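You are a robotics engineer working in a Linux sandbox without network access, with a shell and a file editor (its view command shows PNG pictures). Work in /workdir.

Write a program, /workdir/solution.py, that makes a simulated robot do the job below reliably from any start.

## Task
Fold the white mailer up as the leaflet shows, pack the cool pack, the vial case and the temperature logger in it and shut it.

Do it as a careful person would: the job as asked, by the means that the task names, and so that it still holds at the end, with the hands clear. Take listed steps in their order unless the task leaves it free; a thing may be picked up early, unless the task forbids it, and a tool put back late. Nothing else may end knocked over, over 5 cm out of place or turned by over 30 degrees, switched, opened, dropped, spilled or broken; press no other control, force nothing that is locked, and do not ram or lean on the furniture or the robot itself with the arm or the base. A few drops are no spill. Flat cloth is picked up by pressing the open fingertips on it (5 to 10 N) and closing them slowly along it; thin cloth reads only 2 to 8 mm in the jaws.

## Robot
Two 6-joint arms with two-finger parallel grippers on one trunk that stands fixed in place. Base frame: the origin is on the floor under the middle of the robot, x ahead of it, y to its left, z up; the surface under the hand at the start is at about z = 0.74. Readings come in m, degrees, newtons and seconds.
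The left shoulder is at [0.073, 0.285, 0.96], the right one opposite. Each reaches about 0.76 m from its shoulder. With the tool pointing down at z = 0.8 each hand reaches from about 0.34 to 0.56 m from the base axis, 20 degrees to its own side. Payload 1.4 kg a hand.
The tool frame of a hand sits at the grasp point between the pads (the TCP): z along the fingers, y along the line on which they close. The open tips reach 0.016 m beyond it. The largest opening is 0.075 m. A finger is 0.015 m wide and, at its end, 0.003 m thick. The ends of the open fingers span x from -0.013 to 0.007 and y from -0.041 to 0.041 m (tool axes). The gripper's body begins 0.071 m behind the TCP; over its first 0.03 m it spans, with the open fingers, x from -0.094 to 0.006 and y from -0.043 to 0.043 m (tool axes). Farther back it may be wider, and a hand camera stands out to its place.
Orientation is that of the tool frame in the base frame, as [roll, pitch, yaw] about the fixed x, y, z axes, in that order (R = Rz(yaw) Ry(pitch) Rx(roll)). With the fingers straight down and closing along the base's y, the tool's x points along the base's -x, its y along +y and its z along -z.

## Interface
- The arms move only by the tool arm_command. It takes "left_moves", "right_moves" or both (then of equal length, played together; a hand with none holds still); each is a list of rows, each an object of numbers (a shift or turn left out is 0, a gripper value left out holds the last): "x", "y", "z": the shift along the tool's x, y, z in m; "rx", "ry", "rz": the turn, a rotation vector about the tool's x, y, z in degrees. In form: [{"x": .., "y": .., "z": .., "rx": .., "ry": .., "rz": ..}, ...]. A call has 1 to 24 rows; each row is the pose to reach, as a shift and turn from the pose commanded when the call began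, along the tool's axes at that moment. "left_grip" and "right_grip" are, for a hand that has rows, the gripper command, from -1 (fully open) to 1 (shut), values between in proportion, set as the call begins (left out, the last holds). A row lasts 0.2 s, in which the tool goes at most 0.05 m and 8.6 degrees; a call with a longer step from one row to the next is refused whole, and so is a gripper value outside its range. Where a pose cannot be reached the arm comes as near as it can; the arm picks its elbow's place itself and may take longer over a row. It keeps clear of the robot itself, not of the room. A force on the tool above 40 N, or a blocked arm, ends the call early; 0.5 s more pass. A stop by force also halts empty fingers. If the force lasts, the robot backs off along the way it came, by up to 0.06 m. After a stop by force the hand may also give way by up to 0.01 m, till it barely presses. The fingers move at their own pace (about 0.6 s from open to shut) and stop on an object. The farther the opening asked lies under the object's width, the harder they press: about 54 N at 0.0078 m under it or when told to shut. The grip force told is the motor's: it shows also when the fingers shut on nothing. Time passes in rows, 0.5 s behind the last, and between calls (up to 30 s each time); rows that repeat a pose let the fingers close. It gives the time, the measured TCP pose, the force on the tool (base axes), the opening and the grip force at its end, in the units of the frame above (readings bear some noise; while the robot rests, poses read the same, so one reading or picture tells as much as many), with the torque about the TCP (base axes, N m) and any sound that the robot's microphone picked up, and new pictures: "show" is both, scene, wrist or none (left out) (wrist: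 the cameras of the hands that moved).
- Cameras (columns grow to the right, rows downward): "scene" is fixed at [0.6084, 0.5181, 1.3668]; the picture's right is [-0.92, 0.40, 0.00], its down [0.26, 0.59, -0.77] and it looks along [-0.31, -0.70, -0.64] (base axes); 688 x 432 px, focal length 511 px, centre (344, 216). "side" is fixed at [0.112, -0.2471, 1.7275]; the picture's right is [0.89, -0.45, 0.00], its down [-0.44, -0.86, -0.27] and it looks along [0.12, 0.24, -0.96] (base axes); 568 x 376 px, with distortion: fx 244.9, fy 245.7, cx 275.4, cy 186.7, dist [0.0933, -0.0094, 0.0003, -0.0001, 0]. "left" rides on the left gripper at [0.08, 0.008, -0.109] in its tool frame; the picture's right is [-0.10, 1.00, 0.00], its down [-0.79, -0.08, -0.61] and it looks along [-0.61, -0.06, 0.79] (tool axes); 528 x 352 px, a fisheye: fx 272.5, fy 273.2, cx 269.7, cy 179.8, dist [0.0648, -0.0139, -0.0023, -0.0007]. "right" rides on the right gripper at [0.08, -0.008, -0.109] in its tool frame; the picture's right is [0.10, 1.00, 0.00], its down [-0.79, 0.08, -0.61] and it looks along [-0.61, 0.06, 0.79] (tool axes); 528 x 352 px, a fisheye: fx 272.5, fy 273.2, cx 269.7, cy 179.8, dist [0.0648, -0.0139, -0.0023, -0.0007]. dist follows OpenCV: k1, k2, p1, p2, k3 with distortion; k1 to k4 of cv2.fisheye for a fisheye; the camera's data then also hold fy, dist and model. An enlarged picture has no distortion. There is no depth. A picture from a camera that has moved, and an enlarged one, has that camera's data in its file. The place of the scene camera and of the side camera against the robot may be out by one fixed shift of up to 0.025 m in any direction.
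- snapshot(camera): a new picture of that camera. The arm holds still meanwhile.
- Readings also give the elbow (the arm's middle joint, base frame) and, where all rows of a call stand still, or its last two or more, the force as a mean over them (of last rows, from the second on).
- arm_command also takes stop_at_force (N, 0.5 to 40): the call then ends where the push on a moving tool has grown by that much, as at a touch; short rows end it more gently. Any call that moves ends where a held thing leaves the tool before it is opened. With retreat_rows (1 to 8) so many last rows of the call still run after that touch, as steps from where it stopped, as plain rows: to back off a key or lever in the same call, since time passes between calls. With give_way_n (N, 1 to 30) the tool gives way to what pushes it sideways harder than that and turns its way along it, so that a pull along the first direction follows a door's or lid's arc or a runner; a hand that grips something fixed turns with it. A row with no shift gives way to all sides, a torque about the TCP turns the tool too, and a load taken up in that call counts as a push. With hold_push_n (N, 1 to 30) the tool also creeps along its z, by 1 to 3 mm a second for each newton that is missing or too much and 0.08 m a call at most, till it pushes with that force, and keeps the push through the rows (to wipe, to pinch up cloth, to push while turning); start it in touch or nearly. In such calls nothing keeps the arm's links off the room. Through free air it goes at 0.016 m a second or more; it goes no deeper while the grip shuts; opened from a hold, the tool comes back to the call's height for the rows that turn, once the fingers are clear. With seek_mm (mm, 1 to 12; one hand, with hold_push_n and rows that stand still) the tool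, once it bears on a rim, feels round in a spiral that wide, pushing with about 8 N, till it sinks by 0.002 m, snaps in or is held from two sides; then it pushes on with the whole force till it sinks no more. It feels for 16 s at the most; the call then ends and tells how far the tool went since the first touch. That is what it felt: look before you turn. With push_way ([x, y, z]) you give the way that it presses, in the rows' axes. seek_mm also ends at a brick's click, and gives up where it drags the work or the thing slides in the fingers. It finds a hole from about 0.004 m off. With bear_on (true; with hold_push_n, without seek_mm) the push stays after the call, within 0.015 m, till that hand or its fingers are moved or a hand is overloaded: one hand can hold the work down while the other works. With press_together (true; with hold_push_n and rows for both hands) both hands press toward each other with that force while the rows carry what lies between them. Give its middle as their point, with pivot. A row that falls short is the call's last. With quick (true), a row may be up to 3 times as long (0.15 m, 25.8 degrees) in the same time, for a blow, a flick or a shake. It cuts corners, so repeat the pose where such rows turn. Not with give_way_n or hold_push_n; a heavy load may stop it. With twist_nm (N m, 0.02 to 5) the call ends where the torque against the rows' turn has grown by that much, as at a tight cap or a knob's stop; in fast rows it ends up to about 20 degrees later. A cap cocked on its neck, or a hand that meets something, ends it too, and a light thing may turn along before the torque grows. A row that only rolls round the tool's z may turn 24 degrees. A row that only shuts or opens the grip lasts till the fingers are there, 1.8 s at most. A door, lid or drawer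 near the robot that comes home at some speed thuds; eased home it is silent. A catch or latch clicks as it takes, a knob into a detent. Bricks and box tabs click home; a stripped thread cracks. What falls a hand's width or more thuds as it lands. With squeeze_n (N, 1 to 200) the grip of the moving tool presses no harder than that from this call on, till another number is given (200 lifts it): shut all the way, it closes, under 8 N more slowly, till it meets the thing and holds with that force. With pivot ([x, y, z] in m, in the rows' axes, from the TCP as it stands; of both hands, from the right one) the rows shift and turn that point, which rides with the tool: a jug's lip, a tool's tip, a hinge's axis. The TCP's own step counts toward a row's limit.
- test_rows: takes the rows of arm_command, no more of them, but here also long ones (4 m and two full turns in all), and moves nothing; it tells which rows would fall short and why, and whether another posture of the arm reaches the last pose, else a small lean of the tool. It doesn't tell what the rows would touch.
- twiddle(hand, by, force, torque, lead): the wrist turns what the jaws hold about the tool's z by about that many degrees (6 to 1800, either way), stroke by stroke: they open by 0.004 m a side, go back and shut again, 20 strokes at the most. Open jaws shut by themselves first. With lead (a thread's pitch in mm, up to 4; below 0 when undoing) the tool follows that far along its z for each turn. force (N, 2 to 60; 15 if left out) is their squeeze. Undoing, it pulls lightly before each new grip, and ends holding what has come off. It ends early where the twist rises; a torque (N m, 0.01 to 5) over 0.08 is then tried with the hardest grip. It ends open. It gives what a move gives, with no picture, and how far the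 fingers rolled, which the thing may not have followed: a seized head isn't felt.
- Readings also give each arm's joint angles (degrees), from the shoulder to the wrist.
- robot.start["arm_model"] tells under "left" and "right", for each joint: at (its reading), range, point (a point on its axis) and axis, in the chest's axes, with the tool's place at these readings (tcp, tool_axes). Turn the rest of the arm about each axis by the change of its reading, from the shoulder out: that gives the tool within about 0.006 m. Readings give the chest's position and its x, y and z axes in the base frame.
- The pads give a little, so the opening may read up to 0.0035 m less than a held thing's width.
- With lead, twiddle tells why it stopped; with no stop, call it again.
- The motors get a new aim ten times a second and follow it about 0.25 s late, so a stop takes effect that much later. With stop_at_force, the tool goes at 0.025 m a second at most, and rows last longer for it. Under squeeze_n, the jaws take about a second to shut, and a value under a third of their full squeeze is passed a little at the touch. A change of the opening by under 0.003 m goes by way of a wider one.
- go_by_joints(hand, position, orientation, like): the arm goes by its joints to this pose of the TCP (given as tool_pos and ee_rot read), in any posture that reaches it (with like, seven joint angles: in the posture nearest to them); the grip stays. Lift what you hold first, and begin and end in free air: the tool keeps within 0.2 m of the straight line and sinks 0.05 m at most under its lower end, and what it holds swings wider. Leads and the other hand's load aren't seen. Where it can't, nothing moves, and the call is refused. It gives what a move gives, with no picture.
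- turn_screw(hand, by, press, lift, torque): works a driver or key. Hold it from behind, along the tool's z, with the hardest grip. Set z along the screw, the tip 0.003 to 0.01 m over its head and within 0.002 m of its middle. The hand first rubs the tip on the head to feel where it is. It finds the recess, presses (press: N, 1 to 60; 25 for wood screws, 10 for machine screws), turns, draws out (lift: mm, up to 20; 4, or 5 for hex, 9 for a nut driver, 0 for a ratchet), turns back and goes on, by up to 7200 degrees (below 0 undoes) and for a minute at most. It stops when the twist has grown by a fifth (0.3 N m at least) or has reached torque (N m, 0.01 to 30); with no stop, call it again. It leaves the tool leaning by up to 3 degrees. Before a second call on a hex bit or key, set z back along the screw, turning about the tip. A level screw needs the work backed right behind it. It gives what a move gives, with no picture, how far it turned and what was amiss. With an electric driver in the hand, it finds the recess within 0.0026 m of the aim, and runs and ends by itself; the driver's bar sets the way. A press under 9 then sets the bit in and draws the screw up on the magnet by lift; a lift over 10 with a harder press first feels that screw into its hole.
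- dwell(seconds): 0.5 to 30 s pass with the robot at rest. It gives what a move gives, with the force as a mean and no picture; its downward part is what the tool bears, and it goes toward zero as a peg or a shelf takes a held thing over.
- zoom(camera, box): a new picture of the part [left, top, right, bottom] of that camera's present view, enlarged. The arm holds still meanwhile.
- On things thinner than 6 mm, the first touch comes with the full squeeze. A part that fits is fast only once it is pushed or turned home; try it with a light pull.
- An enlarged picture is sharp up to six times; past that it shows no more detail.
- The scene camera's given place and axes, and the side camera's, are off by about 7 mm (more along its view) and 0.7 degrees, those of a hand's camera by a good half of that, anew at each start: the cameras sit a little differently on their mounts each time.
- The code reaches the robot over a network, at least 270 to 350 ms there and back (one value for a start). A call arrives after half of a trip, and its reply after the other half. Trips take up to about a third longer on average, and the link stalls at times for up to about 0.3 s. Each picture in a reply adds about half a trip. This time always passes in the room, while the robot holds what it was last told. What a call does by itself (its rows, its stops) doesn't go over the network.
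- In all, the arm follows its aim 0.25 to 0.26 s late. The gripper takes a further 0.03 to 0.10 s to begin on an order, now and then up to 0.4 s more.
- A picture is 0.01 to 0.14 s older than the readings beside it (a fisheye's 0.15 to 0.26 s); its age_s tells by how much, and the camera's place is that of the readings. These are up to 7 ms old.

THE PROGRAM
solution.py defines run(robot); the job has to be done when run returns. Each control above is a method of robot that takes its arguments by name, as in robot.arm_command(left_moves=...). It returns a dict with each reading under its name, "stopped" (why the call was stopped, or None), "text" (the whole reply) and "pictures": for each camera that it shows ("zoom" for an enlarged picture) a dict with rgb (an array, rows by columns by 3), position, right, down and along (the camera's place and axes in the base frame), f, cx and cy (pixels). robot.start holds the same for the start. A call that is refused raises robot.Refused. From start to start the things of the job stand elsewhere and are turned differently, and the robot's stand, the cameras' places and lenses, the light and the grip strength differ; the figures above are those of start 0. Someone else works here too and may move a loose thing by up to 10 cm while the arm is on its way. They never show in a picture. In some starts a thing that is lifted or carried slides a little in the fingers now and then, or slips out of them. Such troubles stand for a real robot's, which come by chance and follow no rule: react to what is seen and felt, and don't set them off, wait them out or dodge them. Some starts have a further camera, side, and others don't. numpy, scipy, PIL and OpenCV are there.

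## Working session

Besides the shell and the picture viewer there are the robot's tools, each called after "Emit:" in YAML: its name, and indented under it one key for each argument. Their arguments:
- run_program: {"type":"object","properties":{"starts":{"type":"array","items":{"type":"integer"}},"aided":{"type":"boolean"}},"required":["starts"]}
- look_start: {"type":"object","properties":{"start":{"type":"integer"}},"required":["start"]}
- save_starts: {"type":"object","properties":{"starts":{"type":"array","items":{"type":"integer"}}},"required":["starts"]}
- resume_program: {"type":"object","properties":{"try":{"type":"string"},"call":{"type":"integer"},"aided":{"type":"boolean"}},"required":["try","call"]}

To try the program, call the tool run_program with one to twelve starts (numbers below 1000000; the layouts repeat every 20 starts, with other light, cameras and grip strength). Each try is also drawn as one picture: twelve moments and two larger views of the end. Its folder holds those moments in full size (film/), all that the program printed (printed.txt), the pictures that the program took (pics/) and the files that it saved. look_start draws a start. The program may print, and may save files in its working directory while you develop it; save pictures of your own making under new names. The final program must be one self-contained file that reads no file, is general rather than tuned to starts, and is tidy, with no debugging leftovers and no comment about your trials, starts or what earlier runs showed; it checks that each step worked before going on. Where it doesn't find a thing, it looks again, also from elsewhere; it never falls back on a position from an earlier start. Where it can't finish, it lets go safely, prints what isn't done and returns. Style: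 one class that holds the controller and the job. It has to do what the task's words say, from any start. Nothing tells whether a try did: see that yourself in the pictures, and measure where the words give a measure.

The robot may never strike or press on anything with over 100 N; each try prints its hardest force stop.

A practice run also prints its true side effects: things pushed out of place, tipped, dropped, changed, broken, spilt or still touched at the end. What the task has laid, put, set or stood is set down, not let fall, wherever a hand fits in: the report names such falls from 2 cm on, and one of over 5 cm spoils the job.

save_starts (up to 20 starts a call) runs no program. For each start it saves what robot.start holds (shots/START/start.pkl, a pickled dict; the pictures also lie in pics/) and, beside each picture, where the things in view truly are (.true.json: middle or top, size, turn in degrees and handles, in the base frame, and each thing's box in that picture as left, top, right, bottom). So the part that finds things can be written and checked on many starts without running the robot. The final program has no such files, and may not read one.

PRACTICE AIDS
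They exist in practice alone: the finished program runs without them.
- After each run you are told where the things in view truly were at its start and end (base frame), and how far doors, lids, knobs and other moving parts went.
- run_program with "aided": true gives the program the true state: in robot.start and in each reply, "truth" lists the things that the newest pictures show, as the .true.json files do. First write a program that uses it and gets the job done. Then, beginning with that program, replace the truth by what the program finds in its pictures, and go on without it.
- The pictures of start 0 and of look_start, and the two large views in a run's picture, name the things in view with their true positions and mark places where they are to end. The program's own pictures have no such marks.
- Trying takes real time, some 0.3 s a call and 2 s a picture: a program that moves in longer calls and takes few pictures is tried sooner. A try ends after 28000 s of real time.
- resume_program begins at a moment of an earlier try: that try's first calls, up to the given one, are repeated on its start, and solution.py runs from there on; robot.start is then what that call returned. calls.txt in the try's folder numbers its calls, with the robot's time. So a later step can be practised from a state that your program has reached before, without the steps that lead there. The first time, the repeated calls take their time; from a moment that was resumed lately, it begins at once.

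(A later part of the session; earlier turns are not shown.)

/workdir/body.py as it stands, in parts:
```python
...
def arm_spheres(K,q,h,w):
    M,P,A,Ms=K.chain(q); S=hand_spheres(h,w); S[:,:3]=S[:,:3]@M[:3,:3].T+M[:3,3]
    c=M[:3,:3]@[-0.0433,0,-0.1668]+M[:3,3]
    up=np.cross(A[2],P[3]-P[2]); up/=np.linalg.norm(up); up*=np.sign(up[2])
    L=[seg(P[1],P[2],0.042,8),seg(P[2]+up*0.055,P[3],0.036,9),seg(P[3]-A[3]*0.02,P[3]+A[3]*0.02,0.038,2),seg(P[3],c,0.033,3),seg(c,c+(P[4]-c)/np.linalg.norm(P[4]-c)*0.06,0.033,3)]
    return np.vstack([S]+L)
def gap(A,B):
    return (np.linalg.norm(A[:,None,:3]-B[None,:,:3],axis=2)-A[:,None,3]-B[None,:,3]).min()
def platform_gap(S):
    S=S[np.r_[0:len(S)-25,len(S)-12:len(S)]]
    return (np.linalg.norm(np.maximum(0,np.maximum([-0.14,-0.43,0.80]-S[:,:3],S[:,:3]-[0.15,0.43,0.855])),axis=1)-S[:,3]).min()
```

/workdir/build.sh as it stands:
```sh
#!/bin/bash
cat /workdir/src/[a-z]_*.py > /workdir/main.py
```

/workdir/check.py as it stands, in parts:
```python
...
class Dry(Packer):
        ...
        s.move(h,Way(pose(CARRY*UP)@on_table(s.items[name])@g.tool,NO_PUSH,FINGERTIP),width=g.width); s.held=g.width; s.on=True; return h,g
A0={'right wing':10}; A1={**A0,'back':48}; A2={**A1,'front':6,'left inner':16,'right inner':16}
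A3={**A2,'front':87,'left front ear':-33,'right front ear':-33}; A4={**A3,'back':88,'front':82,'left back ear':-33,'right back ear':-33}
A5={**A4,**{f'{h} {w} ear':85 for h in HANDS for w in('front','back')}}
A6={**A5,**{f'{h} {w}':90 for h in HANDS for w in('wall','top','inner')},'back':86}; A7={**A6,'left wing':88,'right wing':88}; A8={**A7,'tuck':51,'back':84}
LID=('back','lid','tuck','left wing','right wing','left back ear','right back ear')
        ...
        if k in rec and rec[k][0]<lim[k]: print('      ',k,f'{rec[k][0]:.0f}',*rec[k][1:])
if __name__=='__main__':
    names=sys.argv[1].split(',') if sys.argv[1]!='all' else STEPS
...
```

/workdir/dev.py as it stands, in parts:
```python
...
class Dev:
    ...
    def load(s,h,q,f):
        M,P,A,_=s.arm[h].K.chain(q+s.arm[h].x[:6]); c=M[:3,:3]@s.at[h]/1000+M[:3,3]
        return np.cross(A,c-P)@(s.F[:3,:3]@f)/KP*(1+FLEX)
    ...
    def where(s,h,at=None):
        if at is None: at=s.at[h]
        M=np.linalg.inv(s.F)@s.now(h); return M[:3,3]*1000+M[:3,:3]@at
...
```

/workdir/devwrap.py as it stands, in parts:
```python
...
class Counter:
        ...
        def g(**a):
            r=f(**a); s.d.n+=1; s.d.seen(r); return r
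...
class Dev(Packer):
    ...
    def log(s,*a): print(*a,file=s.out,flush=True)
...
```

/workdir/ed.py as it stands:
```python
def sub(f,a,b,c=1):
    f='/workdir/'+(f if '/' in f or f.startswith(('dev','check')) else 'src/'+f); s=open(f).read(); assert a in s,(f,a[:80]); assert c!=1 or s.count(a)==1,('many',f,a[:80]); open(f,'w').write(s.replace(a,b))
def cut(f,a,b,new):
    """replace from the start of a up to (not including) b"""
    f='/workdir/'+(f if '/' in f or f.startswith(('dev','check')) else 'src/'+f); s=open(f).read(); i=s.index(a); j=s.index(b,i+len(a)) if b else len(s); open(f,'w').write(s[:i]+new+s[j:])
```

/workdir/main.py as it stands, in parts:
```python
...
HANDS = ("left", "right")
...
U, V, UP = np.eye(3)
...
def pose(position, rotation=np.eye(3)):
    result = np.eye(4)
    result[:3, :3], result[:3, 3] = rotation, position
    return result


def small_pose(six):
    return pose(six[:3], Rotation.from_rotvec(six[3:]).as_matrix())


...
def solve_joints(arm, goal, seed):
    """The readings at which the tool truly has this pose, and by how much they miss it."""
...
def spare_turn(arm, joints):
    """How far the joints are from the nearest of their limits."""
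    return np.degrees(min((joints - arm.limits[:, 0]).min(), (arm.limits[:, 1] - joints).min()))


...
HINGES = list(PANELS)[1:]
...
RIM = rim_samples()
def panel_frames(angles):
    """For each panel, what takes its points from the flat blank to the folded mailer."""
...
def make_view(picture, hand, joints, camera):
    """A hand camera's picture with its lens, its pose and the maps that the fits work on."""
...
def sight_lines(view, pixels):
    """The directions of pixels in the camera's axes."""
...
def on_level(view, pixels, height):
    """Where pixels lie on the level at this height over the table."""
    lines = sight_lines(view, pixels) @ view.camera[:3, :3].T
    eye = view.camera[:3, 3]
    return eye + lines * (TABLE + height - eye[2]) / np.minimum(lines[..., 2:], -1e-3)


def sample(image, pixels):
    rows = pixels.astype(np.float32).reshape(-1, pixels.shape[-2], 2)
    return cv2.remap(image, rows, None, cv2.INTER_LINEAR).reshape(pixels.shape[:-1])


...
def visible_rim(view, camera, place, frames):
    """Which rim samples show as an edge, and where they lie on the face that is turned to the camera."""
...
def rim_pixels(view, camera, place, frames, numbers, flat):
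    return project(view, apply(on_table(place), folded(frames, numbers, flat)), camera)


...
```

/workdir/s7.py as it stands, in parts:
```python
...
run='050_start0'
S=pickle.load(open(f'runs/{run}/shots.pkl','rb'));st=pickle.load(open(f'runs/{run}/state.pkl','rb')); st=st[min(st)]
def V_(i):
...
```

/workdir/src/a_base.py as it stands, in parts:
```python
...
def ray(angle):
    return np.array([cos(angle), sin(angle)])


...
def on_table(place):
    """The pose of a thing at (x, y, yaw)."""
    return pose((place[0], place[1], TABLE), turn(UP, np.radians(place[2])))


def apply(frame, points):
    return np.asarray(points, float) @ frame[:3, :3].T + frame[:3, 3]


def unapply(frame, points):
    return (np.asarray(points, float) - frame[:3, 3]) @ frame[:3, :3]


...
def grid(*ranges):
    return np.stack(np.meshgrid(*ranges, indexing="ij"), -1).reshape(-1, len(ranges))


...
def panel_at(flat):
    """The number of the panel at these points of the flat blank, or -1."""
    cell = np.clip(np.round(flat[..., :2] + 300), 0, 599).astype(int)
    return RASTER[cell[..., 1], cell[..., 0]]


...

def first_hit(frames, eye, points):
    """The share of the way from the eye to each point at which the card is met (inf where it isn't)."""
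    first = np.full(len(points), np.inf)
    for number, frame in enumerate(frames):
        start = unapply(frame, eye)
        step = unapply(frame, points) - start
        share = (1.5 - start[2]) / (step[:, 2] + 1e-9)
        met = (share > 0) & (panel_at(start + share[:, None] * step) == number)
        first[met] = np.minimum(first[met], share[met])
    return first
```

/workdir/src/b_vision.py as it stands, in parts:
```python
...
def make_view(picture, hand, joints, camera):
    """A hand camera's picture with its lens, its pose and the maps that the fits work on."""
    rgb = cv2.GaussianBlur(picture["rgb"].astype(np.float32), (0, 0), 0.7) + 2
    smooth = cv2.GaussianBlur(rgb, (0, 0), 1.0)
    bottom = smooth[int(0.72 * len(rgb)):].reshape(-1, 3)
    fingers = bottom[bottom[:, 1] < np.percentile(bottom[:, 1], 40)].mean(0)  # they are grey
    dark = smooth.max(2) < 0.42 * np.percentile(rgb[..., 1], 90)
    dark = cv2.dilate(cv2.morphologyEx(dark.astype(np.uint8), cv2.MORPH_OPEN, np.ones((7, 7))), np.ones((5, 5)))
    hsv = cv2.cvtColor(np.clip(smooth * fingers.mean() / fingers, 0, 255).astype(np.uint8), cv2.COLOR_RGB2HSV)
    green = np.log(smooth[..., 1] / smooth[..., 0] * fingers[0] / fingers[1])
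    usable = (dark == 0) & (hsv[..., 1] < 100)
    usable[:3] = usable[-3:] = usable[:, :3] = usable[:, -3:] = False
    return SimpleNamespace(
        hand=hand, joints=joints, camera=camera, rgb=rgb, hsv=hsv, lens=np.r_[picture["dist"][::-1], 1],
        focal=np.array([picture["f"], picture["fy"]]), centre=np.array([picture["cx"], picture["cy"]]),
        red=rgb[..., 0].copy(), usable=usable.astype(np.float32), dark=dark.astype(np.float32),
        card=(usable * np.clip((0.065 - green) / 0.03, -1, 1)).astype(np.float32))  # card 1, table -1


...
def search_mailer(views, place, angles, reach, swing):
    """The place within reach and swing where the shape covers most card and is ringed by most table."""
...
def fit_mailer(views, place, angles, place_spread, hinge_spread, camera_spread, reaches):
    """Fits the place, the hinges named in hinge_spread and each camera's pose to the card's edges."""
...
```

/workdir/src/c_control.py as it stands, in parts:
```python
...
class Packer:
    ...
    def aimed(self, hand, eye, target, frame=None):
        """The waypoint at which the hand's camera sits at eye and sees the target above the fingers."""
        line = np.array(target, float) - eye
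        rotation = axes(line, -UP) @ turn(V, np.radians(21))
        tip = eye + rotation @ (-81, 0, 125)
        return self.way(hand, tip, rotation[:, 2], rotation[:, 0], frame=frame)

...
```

View /workdir/v/a.jpg

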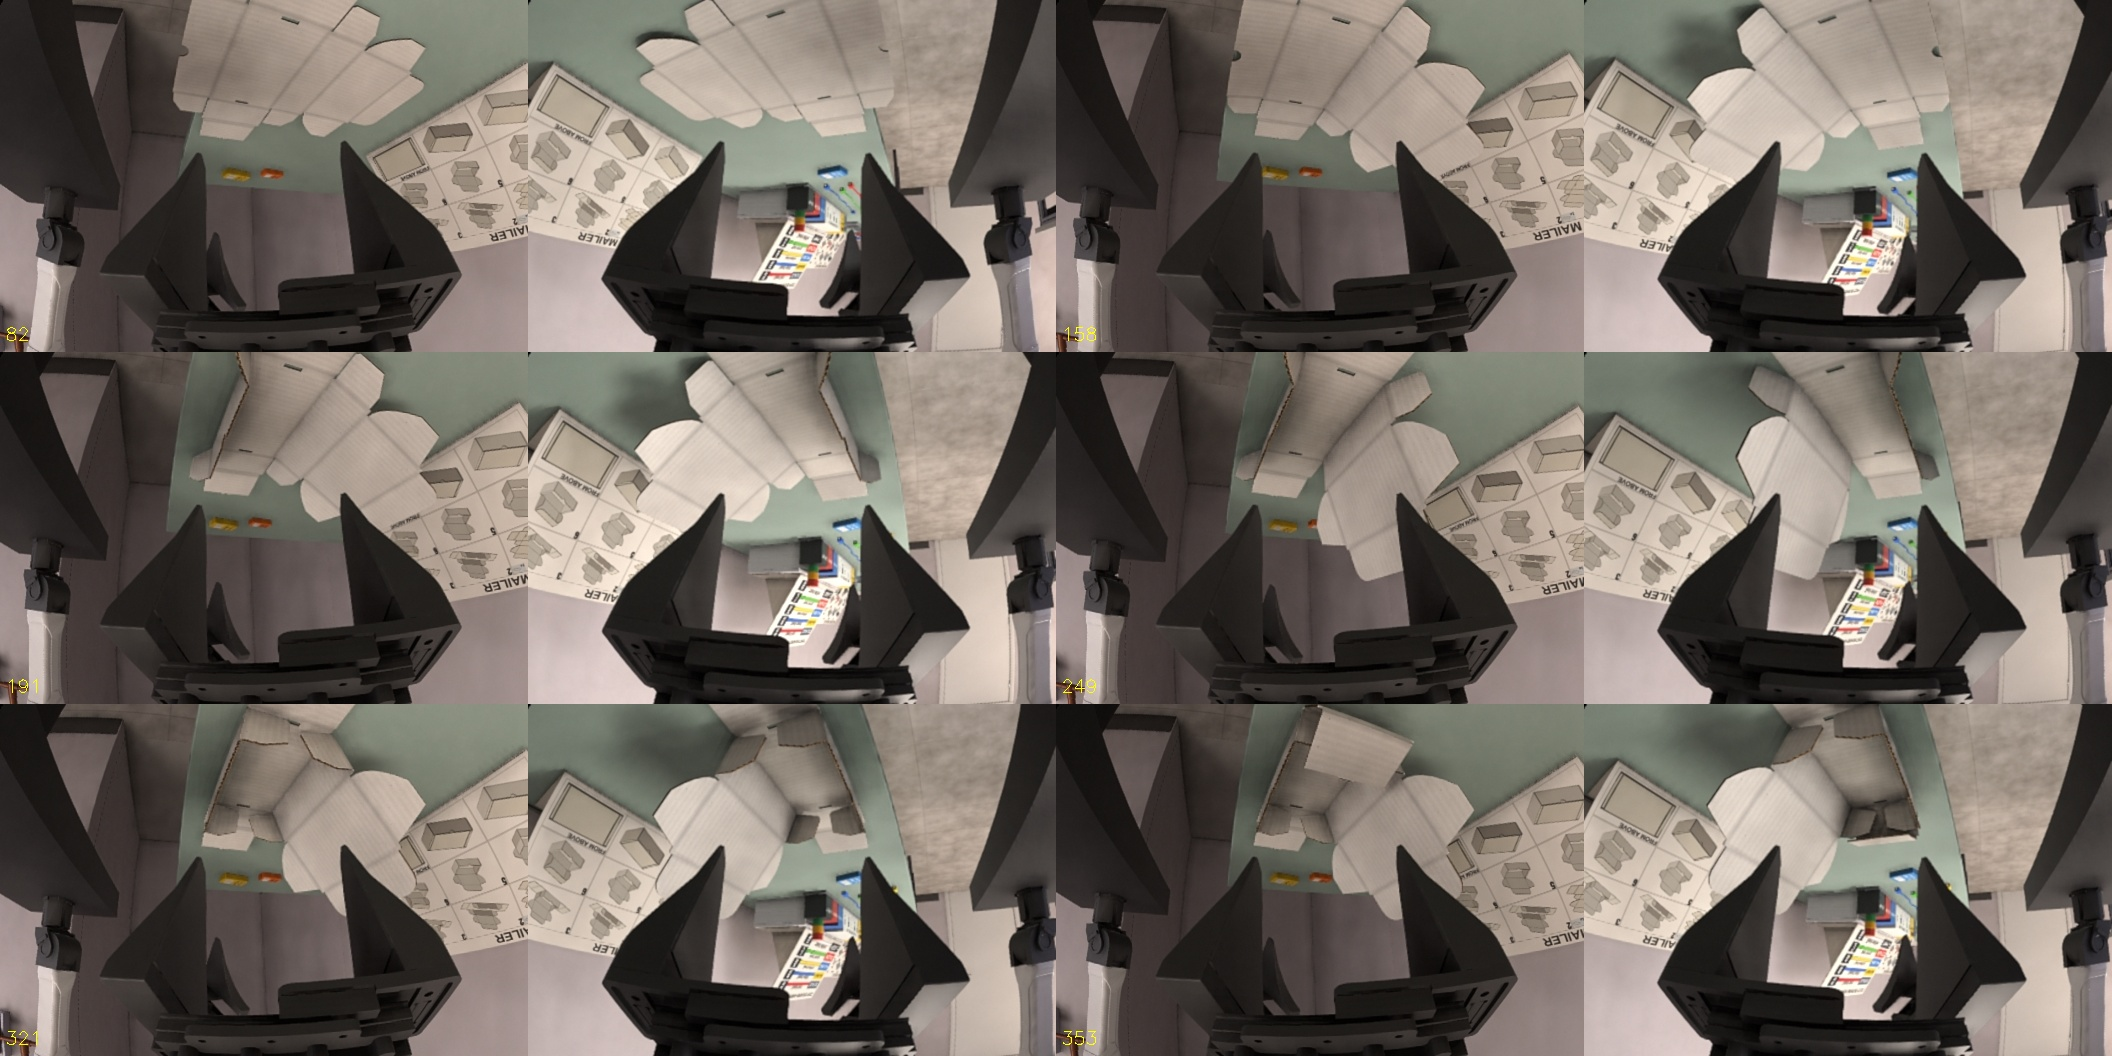

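```bash
cd /workdir
cat > q6.py <<'E'
import pickle,itertools,numpy as np,cv2,sys
from check import *
S=pickle.load(open('runs/052_start15/shots.pkl','rb'))
V0={}
for h in HANDS:
    Ls=[s for s in S if s['hand']==h]
    vs=[make_view(s['picture'],h,s['joints'],s['camera']) for s in Ls[::3]]
    v=vs[0]; v.usable=(np.mean([x.dark for x in vs],0)<0.8).astype(np.float32); v.usable[:8]=0; v.usable[:,:8]=0; v.usable[:,-8:]=0; V0[h]=v
A9={**A8,'lid':90,'tuck':88,'back':88}
STATES=[(A0,['right wing']),(A2,['front','back','left inner','right inner','right wing']),(A4,['front','back','left front ear','left back ear']),(A5,['front','back','left front ear','left back ear','left inner']),
 ({**A5,'left wall':54,'left top':38,'left inner':70},['left wall','left inner']),(A6,['left wall','left inner','lid','back','front']),(A8,['left wing','right wing','tuck','lid']),(A9,['lid'])]
def evaluate(eye,target,x0=390):
    d=Dry((x0,0,0),{}); d.on=False; cams={}
    for h in HANDS:
        w=d.aimed(h,eye,target); a=d.arms[h]; q,miss=solve_joints(a,w.pose,a.rest)
        if miss>1 or spare_turn(a,q)<5: return None
        cams[h]=w.pose@a.mount
    sph={h:body.arm_spheres(KK[h],solve_joints(d.arms[h],d.aimed(h,eye,target).pose,d.arms[h].rest)[0],h,75) for h in HANDS}
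    if body.gap(sph['left'],sph['right'])<0.02 or body.platform_gap(sph['left'])<0.02: return None
    out=[]
    for A,names in STATES:
        A={**dict.fromkeys(HINGES,0.),**A}; fr=panel_frames(A); J=[]
        for k,h in enumerate(HANDS):
            v=V0[h]; shown,flat=visible_rim(v,cams[h],d.place,fr)
            here,along=(rim_pixels(v,cams[h],d.place,fr,RIM.panel,flat+s) for s in (0,np.cross(RIM.normal,UP)))
            t=along-here; ln=np.linalg.norm(t,axis=1); n=t[:,::-1]*[1,-1]/ln[:,None]
            ok=shown&(sample(v.usable,here[None])[0]>0.9)&RIM.cut
            cols=[]
            for name in HINGES: cols.append(((rim_pixels(v,cams[h],d.place,panel_frames({**A,name:A[name]+0.1}),RIM.panel,flat)-here)*n).sum(1)*10)
            for e in np.eye(3): cols.append(((rim_pixels(v,cams[h],d.place+0.1*e,fr,RIM.panel,flat)-here)*n).sum(1)*10)
            for kk in range(2):
                for e in np.eye(6): cols.append(((rim_pixels(v,cams[h]@small_pose(0.1*e*np.repeat([1,np.pi/180],3)),d.place,fr,RIM.panel,flat)-here)*n).sum(1)*10*(kk==k))
            J.append(np.array(cols).T*(ok*np.sqrt(np.minimum(ln,1)))[:,None])
        J=np.vstack(J); pr=np.r_[[20 if n in names else 2 for n in HINGES],[20]*3,np.tile(np.repeat([1.,.25],3),2)]
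        C=np.linalg.inv(J.T@J+np.diag(pr**-2.)); out+=[np.sqrt(C[i,i]) for i in [HINGES.index(n) for n in names]]
    return np.array(out)
if __name__=='__main__':
    np.set_printoptions(precision=1,suppress=True,linewidth=200)
    print([n for _,N in STATES for n in N]); print(evaluate((-120,260,260),(15,0,55)))
    R=[]
    for eye in itertools.product((-210,-160,-110),(130,190,250),(240,300)):
        for tg in ((10,20,15),(10,70,15),(10,20,55),(10,70,55)):
            r=evaluate(eye,tg)
            if r is not None: R.append((np.mean(np.log(r+0.5)),eye,tg,r))
    for r in sorted(R,key=lambda r:r[0])[:12]: print(f'{r[0]:.2f}',*r[1:])
E
timeout 550 python q6.py 2>&1 | tail -20
```

```text
['right wing', 'front', 'back', 'left inner', 'right inner', 'right wing', 'front', 'back', 'left front ear', 'left back ear', 'front', 'back', 'left front ear', 'left back ear', 'left inner', 'left wall', 'left inner', 'left wall', 'left inner', 'lid', 'back', 'front', 'left wing', 'right wing', 'tuck', 'lid', 'lid']
[0.9 1.6 0.7 3.6 3.6 0.9 0.5 0.5 1.2 1.4 0.4 0.5 1.1 0.8 4.  0.4 1.9 0.7 2.  0.7 0.5 0.3 0.7 0.7 0.6 0.7 0.6]
0.23 (-110, 190, 240) (10, 70, 15) [0.9 1.2 0.7 2.5 2.5 1.  0.3 0.4 0.6 1.  0.3 0.4 0.7 0.6 2.5 0.3 1.9 0.5 2.  0.7 0.4 0.2 0.5 0.5 0.4 0.7 0.5]
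0.25 (-110, 190, 240) (10, 70, 55) [0.9 1.3 0.7 2.8 2.8 1.  0.3 0.4 0.9 1.  0.3 0.4 0.7 0.6 2.9 0.3 1.9 0.5 1.9 0.7 0.4 0.2 0.5 0.5 0.4 0.7 0.5]
0.27 (-160, 190, 240) (10, 20, 15) [1.  0.8 0.8 2.5 2.5 1.1 0.3 0.4 0.8 0.9 0.3 0.5 0.7 0.5 2.5 0.3 1.9 0.5 1.9 0.8 0.5 0.3 0.5 0.5 0.6 0.8 0.6]
0.28 (-110, 250, 240) (10, 70, 15) [0.9 1.1 0.7 2.4 2.4 0.9 0.3 0.4 0.5 1.4 0.3 0.4 1.  0.7 2.5 0.4 1.9 0.7 2.  0.7 0.5 0.3 0.7 0.7 0.5 0.7 0.6]
0.29 (-160, 190, 240) (10, 70, 55) [1.  0.8 0.8 2.4 2.4 1.2 0.3 0.5 0.8 1.5 0.3 0.5 0.7 0.5 2.4 0.3 1.9 0.5 2.  1.  0.6 0.3 0.6 0.6 0.6 1.  0.6]
0.29 (-160, 190, 240) (10, 70, 15) [1.  0.7 0.9 2.4 2.4 1.7 0.3 0.5 0.5 1.5 0.3 0.5 0.7 0.6 2.4 0.4 1.9 0.5 2.  1.  0.6 0.3 0.6 0.6 0.6 1.  0.6]
0.30 (-110, 190, 300) (10, 70, 15) [1.1 1.4 0.7 2.7 2.7 1.2 0.3 0.4 0.6 1.1 0.3 0.4 0.9 0.7 2.8 0.4 2.  0.6 2.  0.7 0.5 0.3 0.6 0.6 0.6 0.8 0.7]
0.30 (-160, 130, 240) (10, 70, 55) [1.1 0.8 1.1 2.5 2.5 4.  0.4 0.5 0.9 0.8 0.3 0.4 0.5 0.5 2.5 0.3 1.9 0.4 1.9 0.9 0.5 0.3 0.4 0.4 0.7 1.  0.6]
0.30 (-160, 250, 240) (10, 70, 15) [1.  0.7 0.8 2.3 2.3 1.1 0.3 0.5 0.6 1.6 0.3 0.5 1.1 0.7 2.3 0.4 1.9 0.6 2.  0.9 0.6 0.3 0.6 0.6 0.5 0.8 0.6]
0.30 (-160, 190, 240) (10, 20, 55) [1.  1.  0.8 2.8 2.8 1.1 0.4 0.5 1.2 0.9 0.3 0.5 0.7 0.5 2.9 0.4 1.9 0.5 1.9 0.8 0.5 0.3 0.5 0.5 0.6 0.8 0.6]
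0.30 (-110, 250, 240) (10, 70, 55) [0.9 1.4 0.7 3.  3.1 0.9 0.3 0.4 0.6 1.3 0.3 0.4 1.  0.7 3.2 0.4 1.9 0.6 2.  0.7 0.4 0.3 0.7 0.7 0.5 0.7 0.6]
0.31 (-110, 250, 240) (10, 20, 15) [0.9 1.4 0.7 2.9 2.9 0.8 0.3 0.4 0.6 1.3 0.3 0.4 1.  0.7 3.1 0.4 1.9 0.7 2.  0.7 0.4 0.3 0.7 0.7 0.5 0.7 0.6]
```

```bash
cd /workdir && python - <<'E'
from ed import *
cut('a_base.py','def first_hit(',None,'''def first_hit(frames, eye, points):
    """The share of the way from the eye to each point at which the card is met (inf where it isn't)."""
    start = (eye - frames[:, None, :3, 3]) @ frames[:, :3, :3]
    step = (points - eye) @ frames[:, :3, :3]
    share = (1.5 - start[..., 2]) / (step[..., 2] + 1e-9)
    met = panel_at(start[..., :2] + share[..., None] * step[..., :2]) == np.arange(len(frames))[:, None]
    return np.where(met & (share > 0), share, np.inf).min(0)
''')
E
./build.sh
cat > q7.py <<'E'
import pickle,sys,time,numpy as np,cv2
from devwrap import *
def edge_map(view):
    logs=np.log(view.rgb); chans=(logs[...,0]/0.035,(logs[...,1]-logs[...,0])/0.016)
    G=[np.stack([cv2.Sobel(c,cv2.CV_32F,*o,scale=1/8) for o in ((1,0),(0,1))],-1) for c in chans]
    out=[]
    for a in np.arange(0,180,15):
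        t,n=ray(a).astype(np.float32),ray(a+90).astype(np.float32)
        line=np.zeros((7,7),np.float32); 
        for s in np.linspace(-3,3,13): line[int(round(3+s*t[1])),int(round(3+s*t[0]))]+=1/13
        across=np.sqrt(sum(cv2.filter2D(g@n,-1,line)**2 for g in G)); along=np.sqrt(sum(cv2.filter2D(g@t,-1,line)**2 for g in G))
        e=np.clip(across-2*along,0,None); e=e*e/(1+e*e)
        out.append((cv2.GaussianBlur(e,(0,0),0.7)-0.2)*view.usable)
    return np.stack(out,-1)
def prepare(view,place,near,far):
    view.edges=edge_map(view)
    px=grid(np.arange(4,528,7),np.arange(4,352,7)); spots=on_level(view,px,0); eye=view.camera[:3,3]
    lines=sight_lines(view,px)@view.camera[:3,:3].T
    c=apply(on_table(place),(40,0,40))-eye; close=np.linalg.norm(np.cross(lines,c),axis=1)<260
    lab=view.card[px[:,1],px[:,0]]; backed=(spots[:,0]>near+10)&(spots[:,0]<far-10)&(np.abs(spots[:,1]-place[1])<300)
    lab=np.where(backed,lab,np.minimum(lab,0)); k=close&(np.abs(lab)>0.3)
    view.probes=eye+100*lines[k]; view.labels=lab[k]
def agreement(views,place,angles,parts=False):
    frames=panel_frames(angles); box=on_table(place); e=r=0
    for view in views:
        shown,flat=visible_rim(view,view.camera,place,frames)
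        here,along=(rim_pixels(view,view.camera,place,frames,RIM.panel[shown],(flat+s)[shown]) for s in (0,5*np.cross(RIM.normal,UP)))
        run=along-here; b=np.round(np.degrees(np.arctan2(run[:,1],run[:,0]))/15).astype(int)%12
        c=np.clip(np.round(here),0,[527,351]).astype(int)
        e+=view.edges[c[:,1],c[:,0],b]@np.linalg.norm(run,axis=1)
        r+=np.isfinite(first_hit(frames,unapply(box,view.camera[:3,3]),unapply(box,view.probes)))@view.labels
    return (e,r) if parts else e+2*r
def draw(view,place,angles,cam=None,z=2):
    cam=view.camera if cam is None else cam
    im=cv2.resize(np.clip(view.rgb[...,::-1],0,255).astype(np.uint8),None,fx=z,fy=z,interpolation=cv2.INTER_CUBIC); fr=panel_frames(angles)
    shown,flat=visible_rim(view,cam,place,fr)
    for p,c in zip(rim_pixels(view,cam,place,fr,RIM.panel,flat)[shown],RIM.cut[shown]): cv2.circle(im,tuple(np.round((p+0.5)*z-0.5).astype(int)),1,(0,0,255) if c else (255,0,0),-1)
    return im
def looks(run):
    S=[s for s in pickle.load(open(f'runs/{run}/shots.pkl','rb')) if s['who'].startswith('look')]; St=pickle.load(open(f'runs/{run}/state.pkl','rb'))
    return [(S[i:i+2],St[S[i]['n']]) for i in range(0,len(S),2)]
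if __name__=='__main__':
    ss,st=looks('052_start15')[int(sys.argv[1])]
    views=[make_view(s['picture'],s['hand'],s['joints'],s['camera']) for s in ss]
    t=time.time()
    for v in views: prepare(v,st['place'],st['near'],st['far'])
    print(time.time()-t,len(views[0].labels)); t=time.time(); print(agreement(views,st['place'],st['angles'],True),time.time()-t)
    cv2.imwrite('v/a.jpg',np.vstack([np.hstack([draw(v,st['place'],st['angles'])[:520,200:900] for v in views]),np.hstack([cv2.cvtColor(cv2.resize(np.clip((v.edges.max(2)+0.2)*255,0,255).astype(np.uint8),None,fx=2,fy=2),8)[:520,200:900] for v in views])]))
E
python q7.py 18 2>&1 | tail
```

```text
0.12096023559570312 896
(np.float64(847.4911521732078), np.float32(900.47656)) 0.00879526138305664
```

View /workdir/v/a.jpg

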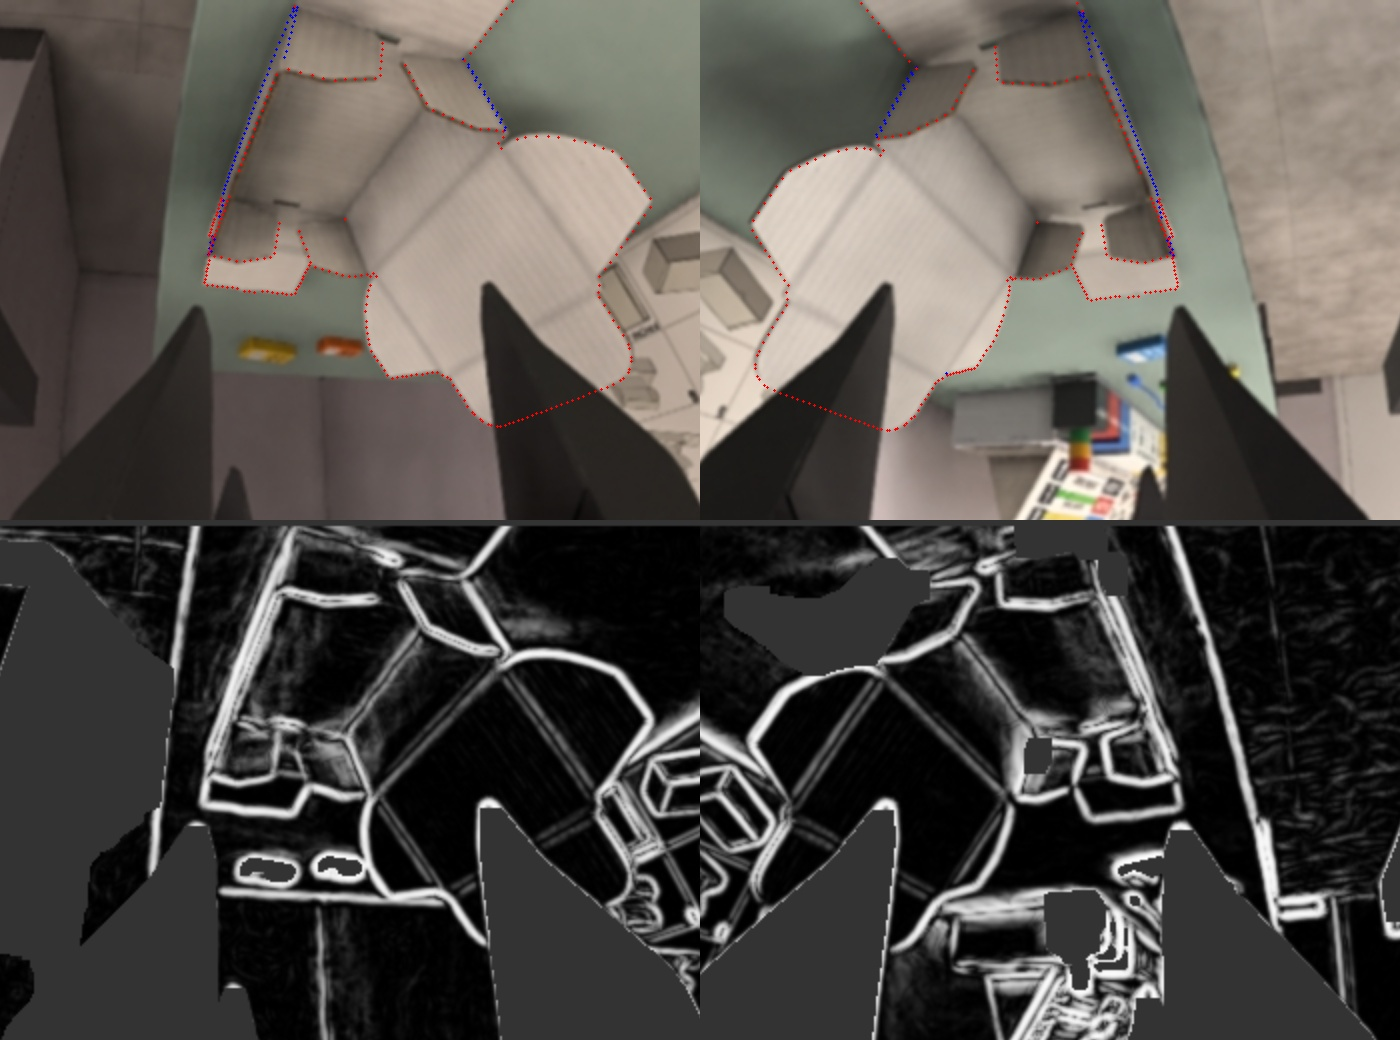

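```bash
cd /workdir && python - <<'E'
from ed import *
sub('b_vision.py','''    usable = (dark == 0) & (hsv[..., 1] < 100)
    usable[:3] = usable[-3:] = usable[:, :3] = usable[:, -3:] = False
''','''    card = (dark == 0) * np.clip((0.065 - green) / 0.03, -1, 1)  # card 1, table -1
    dark[:int(0.35 * len(rgb))] = 0  # the fingers don't reach up there
    usable = (dark == 0) & (hsv[..., 1] < 100)
    usable[:3] = usable[-3:] = usable[:, :3] = usable[:, -3:] = False
''')
sub('b_vision.py','''usable=usable.astype(np.float32), dark=dark.astype(np.float32),
        card=(usable * np.clip((0.065 - green) / 0.03, -1, 1)).astype(np.float32))  # card 1, table -1''','''usable=usable.astype(np.float32), card=(usable * card).astype(np.float32))''')
E
./build.sh
cat > q8.py <<'E'
from q7 import *
RANGE={'front':(-3,130,3),'back':(-3,130,1.6),'lid':(-36,100,2),'tuck':(-20,110,4),'ear':(-60,130,4),'wing':(-30,130,4),'wall':(-3,100,2),'top':(0,100,4),'inner':(-4,130,3)}
ORDER=['back','lid','front','tuck']+[f'{h} {n}' for h in HANDS for n in('wall','inner','top','front ear','back ear','wing')]
def scan(views,place,angles,names):
    best=agreement(views,place,angles)
    for name in names:
        start=angles
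        for a in np.arange(*RANGE[name.split()[-1]]):
            trial={**start,name:a}; s=agreement(views,place,trial)-8
            if s>best: best,angles=s,trial
        best=agreement(views,place,angles)
    return angles,best
def estimate(views,place,angles,names,near,far):
    place,_=search_mailer(views,place,angles,60,18)
    for v in views: prepare(v,place,near,far)
    for k in range(2):
        fit=fit_mailer(views,place,angles,10,{},(1,0.25),(6,4,3)); place=fit.place
        angles,_=scan(views,place,angles,names)
        fit=fit_mailer(views,place,angles,10,{n:4 if n in names else 1.5 for n in HINGES},(1,0.25),(6,4,3,2)); place,angles=fit.place,fit.angles
    return fit,agreement(views,place,angles)
if __name__=='__main__':
    L=looks(sys.argv[1]); angles=dict.fromkeys(HINGES,0.); lo,hi=int(sys.argv[2]),int(sys.argv[3]); I=[]
    for k,(ss,st) in enumerate(L):
        if not lo<=k<hi: angles=dict(st['angles']); continue
        views=[make_view(s['picture'],s['hand'],s['joints'],s['camera']) for s in ss]; t=time.time()
        names=[n for n in ORDER if abs(st['angles'][n]-angles[n])>3]
        fit,sc=estimate(views,ss[0]['place'],angles,names,st['near'],st['far']); angles=fit.angles
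        tp=ss[0]['gauge']@on_table(ss[0]['tplace']); tp=np.r_[tp[:2,3],np.degrees(np.arctan2(tp[1,0],tp[0,0]))]
        print(k,ss[0]['n'],f'{time.time()-t:.1f}s sc {sc:.0f}/{agreement(views,st["place"],st["angles"]):.0f} sh {fit.share:.2f}',fit.place-tp,' '.join(f"{AB[n]}={angles[n]:.0f}/{st['angles'][n]:.0f}{'' if n in ss[0]['fresh'] else '?'}" for n in HINGES if abs(angles[n]-st['angles'][n])>2.5 or n in('front','back','lid') and abs(angles[n])>3),flush=True)
E
(timeout 560 python q8.py 052_start15 2 22 > /tmp/a.txt 2>&1 &  timeout 560 python q8.py 052_start9 1 19 > /tmp/b.txt 2>&1; wait); cat /tmp/a.txt /tmp/b.txt | cut -c1-220
```

```text
2 53 1.4s sc 2542/2518 sh 0.94 [-1.2 -0.   0. ] 
3 70 2.0s sc 2424/2387 sh 0.94 [-0.9 -0.5 -0.2] 
4 82 2.0s sc 2396/2358 sh 0.93 [-1.4 -0.7 -0. ] 
5 99 3.1s sc 2706/2684 sh 0.86 [-0.8  0.8  0.3] B=43/44?
6 105 2.4s sc 3064/3007 sh 0.90 [-1.   0.  -0.3] B=38/38?
7 117 1.6s sc 3010/2988 sh 0.91 [-0.8 -0.9 -0.3] F=5/6? B=37/38? tuck=-0/-3?
8 123 1.9s sc 2901/2832 sh 0.85 [0.  0.1 0.1] F=5/6? B=37/38? tuck=-0/-3?
9 134 0.9s sc 2914/2904 sh 0.88 [-0.9  0.9 -0. ] F=6/6? B=38/38? tuck=0/-3?
10 146 2.2s sc 2894/2897 sh 0.87 [-1.2  0.5 -0.1] F=6/6? B=38/39? tuck=2/-3? Li=7/5
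11 158 2.9s sc 2965/2898 sh 0.87 [-1.5  0.7  0.2] F=6/6? B=38/39? tuck=1/-3? Lt=1/4 Li=23/17
12 170 4.2s sc 2892/2896 sh 0.87 [-0.9 -0.8  0.1] F=6/6? B=38/39? tuck=1/-3? Lt=1/4 Li=23/17
13 191 3.6s sc 1777/2813 sh 0.17 [23.8  9.4  4.2] F=58/87 B=36/38? Lfe=-32/-35 Lt=1/4 Rfe=-60/-35 Ri=15/12
14 222 4.6s sc 2912/2327 sh 0.78 [-1.3 -0.8 -0. ] F=88/87? B=62/70? Lfe=-42/-35 Rfe=-40/-35
15 228 4.7s sc 2869/2358 sh 0.81 [-1.8 -0.   0. ] F=88/87? B=60/70?
16 249 7.5s sc 2596/1690 sh 0.68 [-0.7  0.3  0.2] F=80/79? B=87/111? lid=-12/-15 Lbe=-19/-33? Lw=-9/-15 Rbe=-25/-33?
17 285 6.0s sc 2716/2736 sh 0.83 [ 0.2 -0.9 -0.1] F=81/81? B=78/79? lid=-15/-15?
18 321 3.6s sc 2734/2724 sh 0.77 [0.1 0.8 0.3] F=82/81? B=71/72? lid=-15/-15?
19 353 3.3s sc 2578/2574 sh 0.78 [-0.7 -0.6 -0. ] F=81/81? B=74/74? lid=-15/-15? Lo=56/54 Lt=-0/36 Li=105/72
20 381 8.7s sc 2504/2427 sh 0.71 [-0.7 -0.4 -0.2] F=81/81? B=88/88? lid=-15/-15? Lbe=87/100? Lt=5/25 Li=91/71
21 387 3.3s sc 2421/2294 sh 0.80 [-1.1  0.7 -0.2] F=81/81? B=86/88? lid=-15/-15 Lt=8/25 Li=87/71
1 36 1.2s sc 2994/2982 sh 0.98 [-1.4  0.  -0. ] 
2 53 1.8s sc 2821/2811 sh 0.97 [-1.7 -0.7 -0.2] 
3 59 0.8s sc 2966/2956 sh 0.98 [-1.4  0.3 -0.2] 
4 76 2.6s sc 2983/2978 sh 0.89 [-1.3  1.  -0.1] B=44/44?
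5 82 2.4s sc 2867/2770 sh 0.89 [-1.6  0.3  0. ] B=39/40?
6 94 1.8s sc 2809/2764 sh 0.89 [-1.3 -0.2 -0.2] F=8/8? B=39/40?
7 106 2.2s sc 2866/2833 sh 0.89 [-1.2  1.   0.1] F=8/8? B=39/39?
8 118 2.0s sc 2859/2837 sh 0.88 [-1.2 -0.2  0.3] F=8/8? B=39/39?
9 122 1.3s sc 2860/2777 sh 0.90 [-1.1 -0.2  0.3] F=8/8? B=38/39?
10 143 3.7s sc 2683/2599 sh 0.74 [-2.2  1.   0.1] F=90/89 B=38/39?
11 169 3.3s sc 2680/2607 sh 0.72 [-2.3  0.1  0. ] F=89/88? B=77/78?
12 175 1.1s sc 2697/2553 sh 0.79 [-2.4 -0.1  0.4] F=89/88? B=75/78?
13 198 7.6s sc 2559/1877 sh 0.77 [-0.8 -0.  -0.3] F=80/79? B=93/103? lid=-4/-4
14 233 4.2s sc 2597/2601 sh 0.78 [-0.6 -1.1 -0.4] F=81/81? B=79/79? lid=-3/-4
15 246 0.9s sc 2682/2674 sh 0.78 [-0.9  0.9 -0. ] F=81/81? B=79/79? lid=-3/-4?
16 284 3.6s sc 2658/2601 sh 0.69 [-1.7  0.7  0.1] F=84/83? B=77/78? lid=-3/-4? Rbe=98/95
17 315 4.7s sc 2575/2533 sh 0.67 [-2.3 -0.2  0. ] F=83/82? B=79/80? Lt=8/40 Li=101/70
18 342 3.3s sc 2558/2472 sh 0.68 [-1.3  0.1  0.3] F=83/83? B=89/90? Lt=9/37 Li=98/70
```

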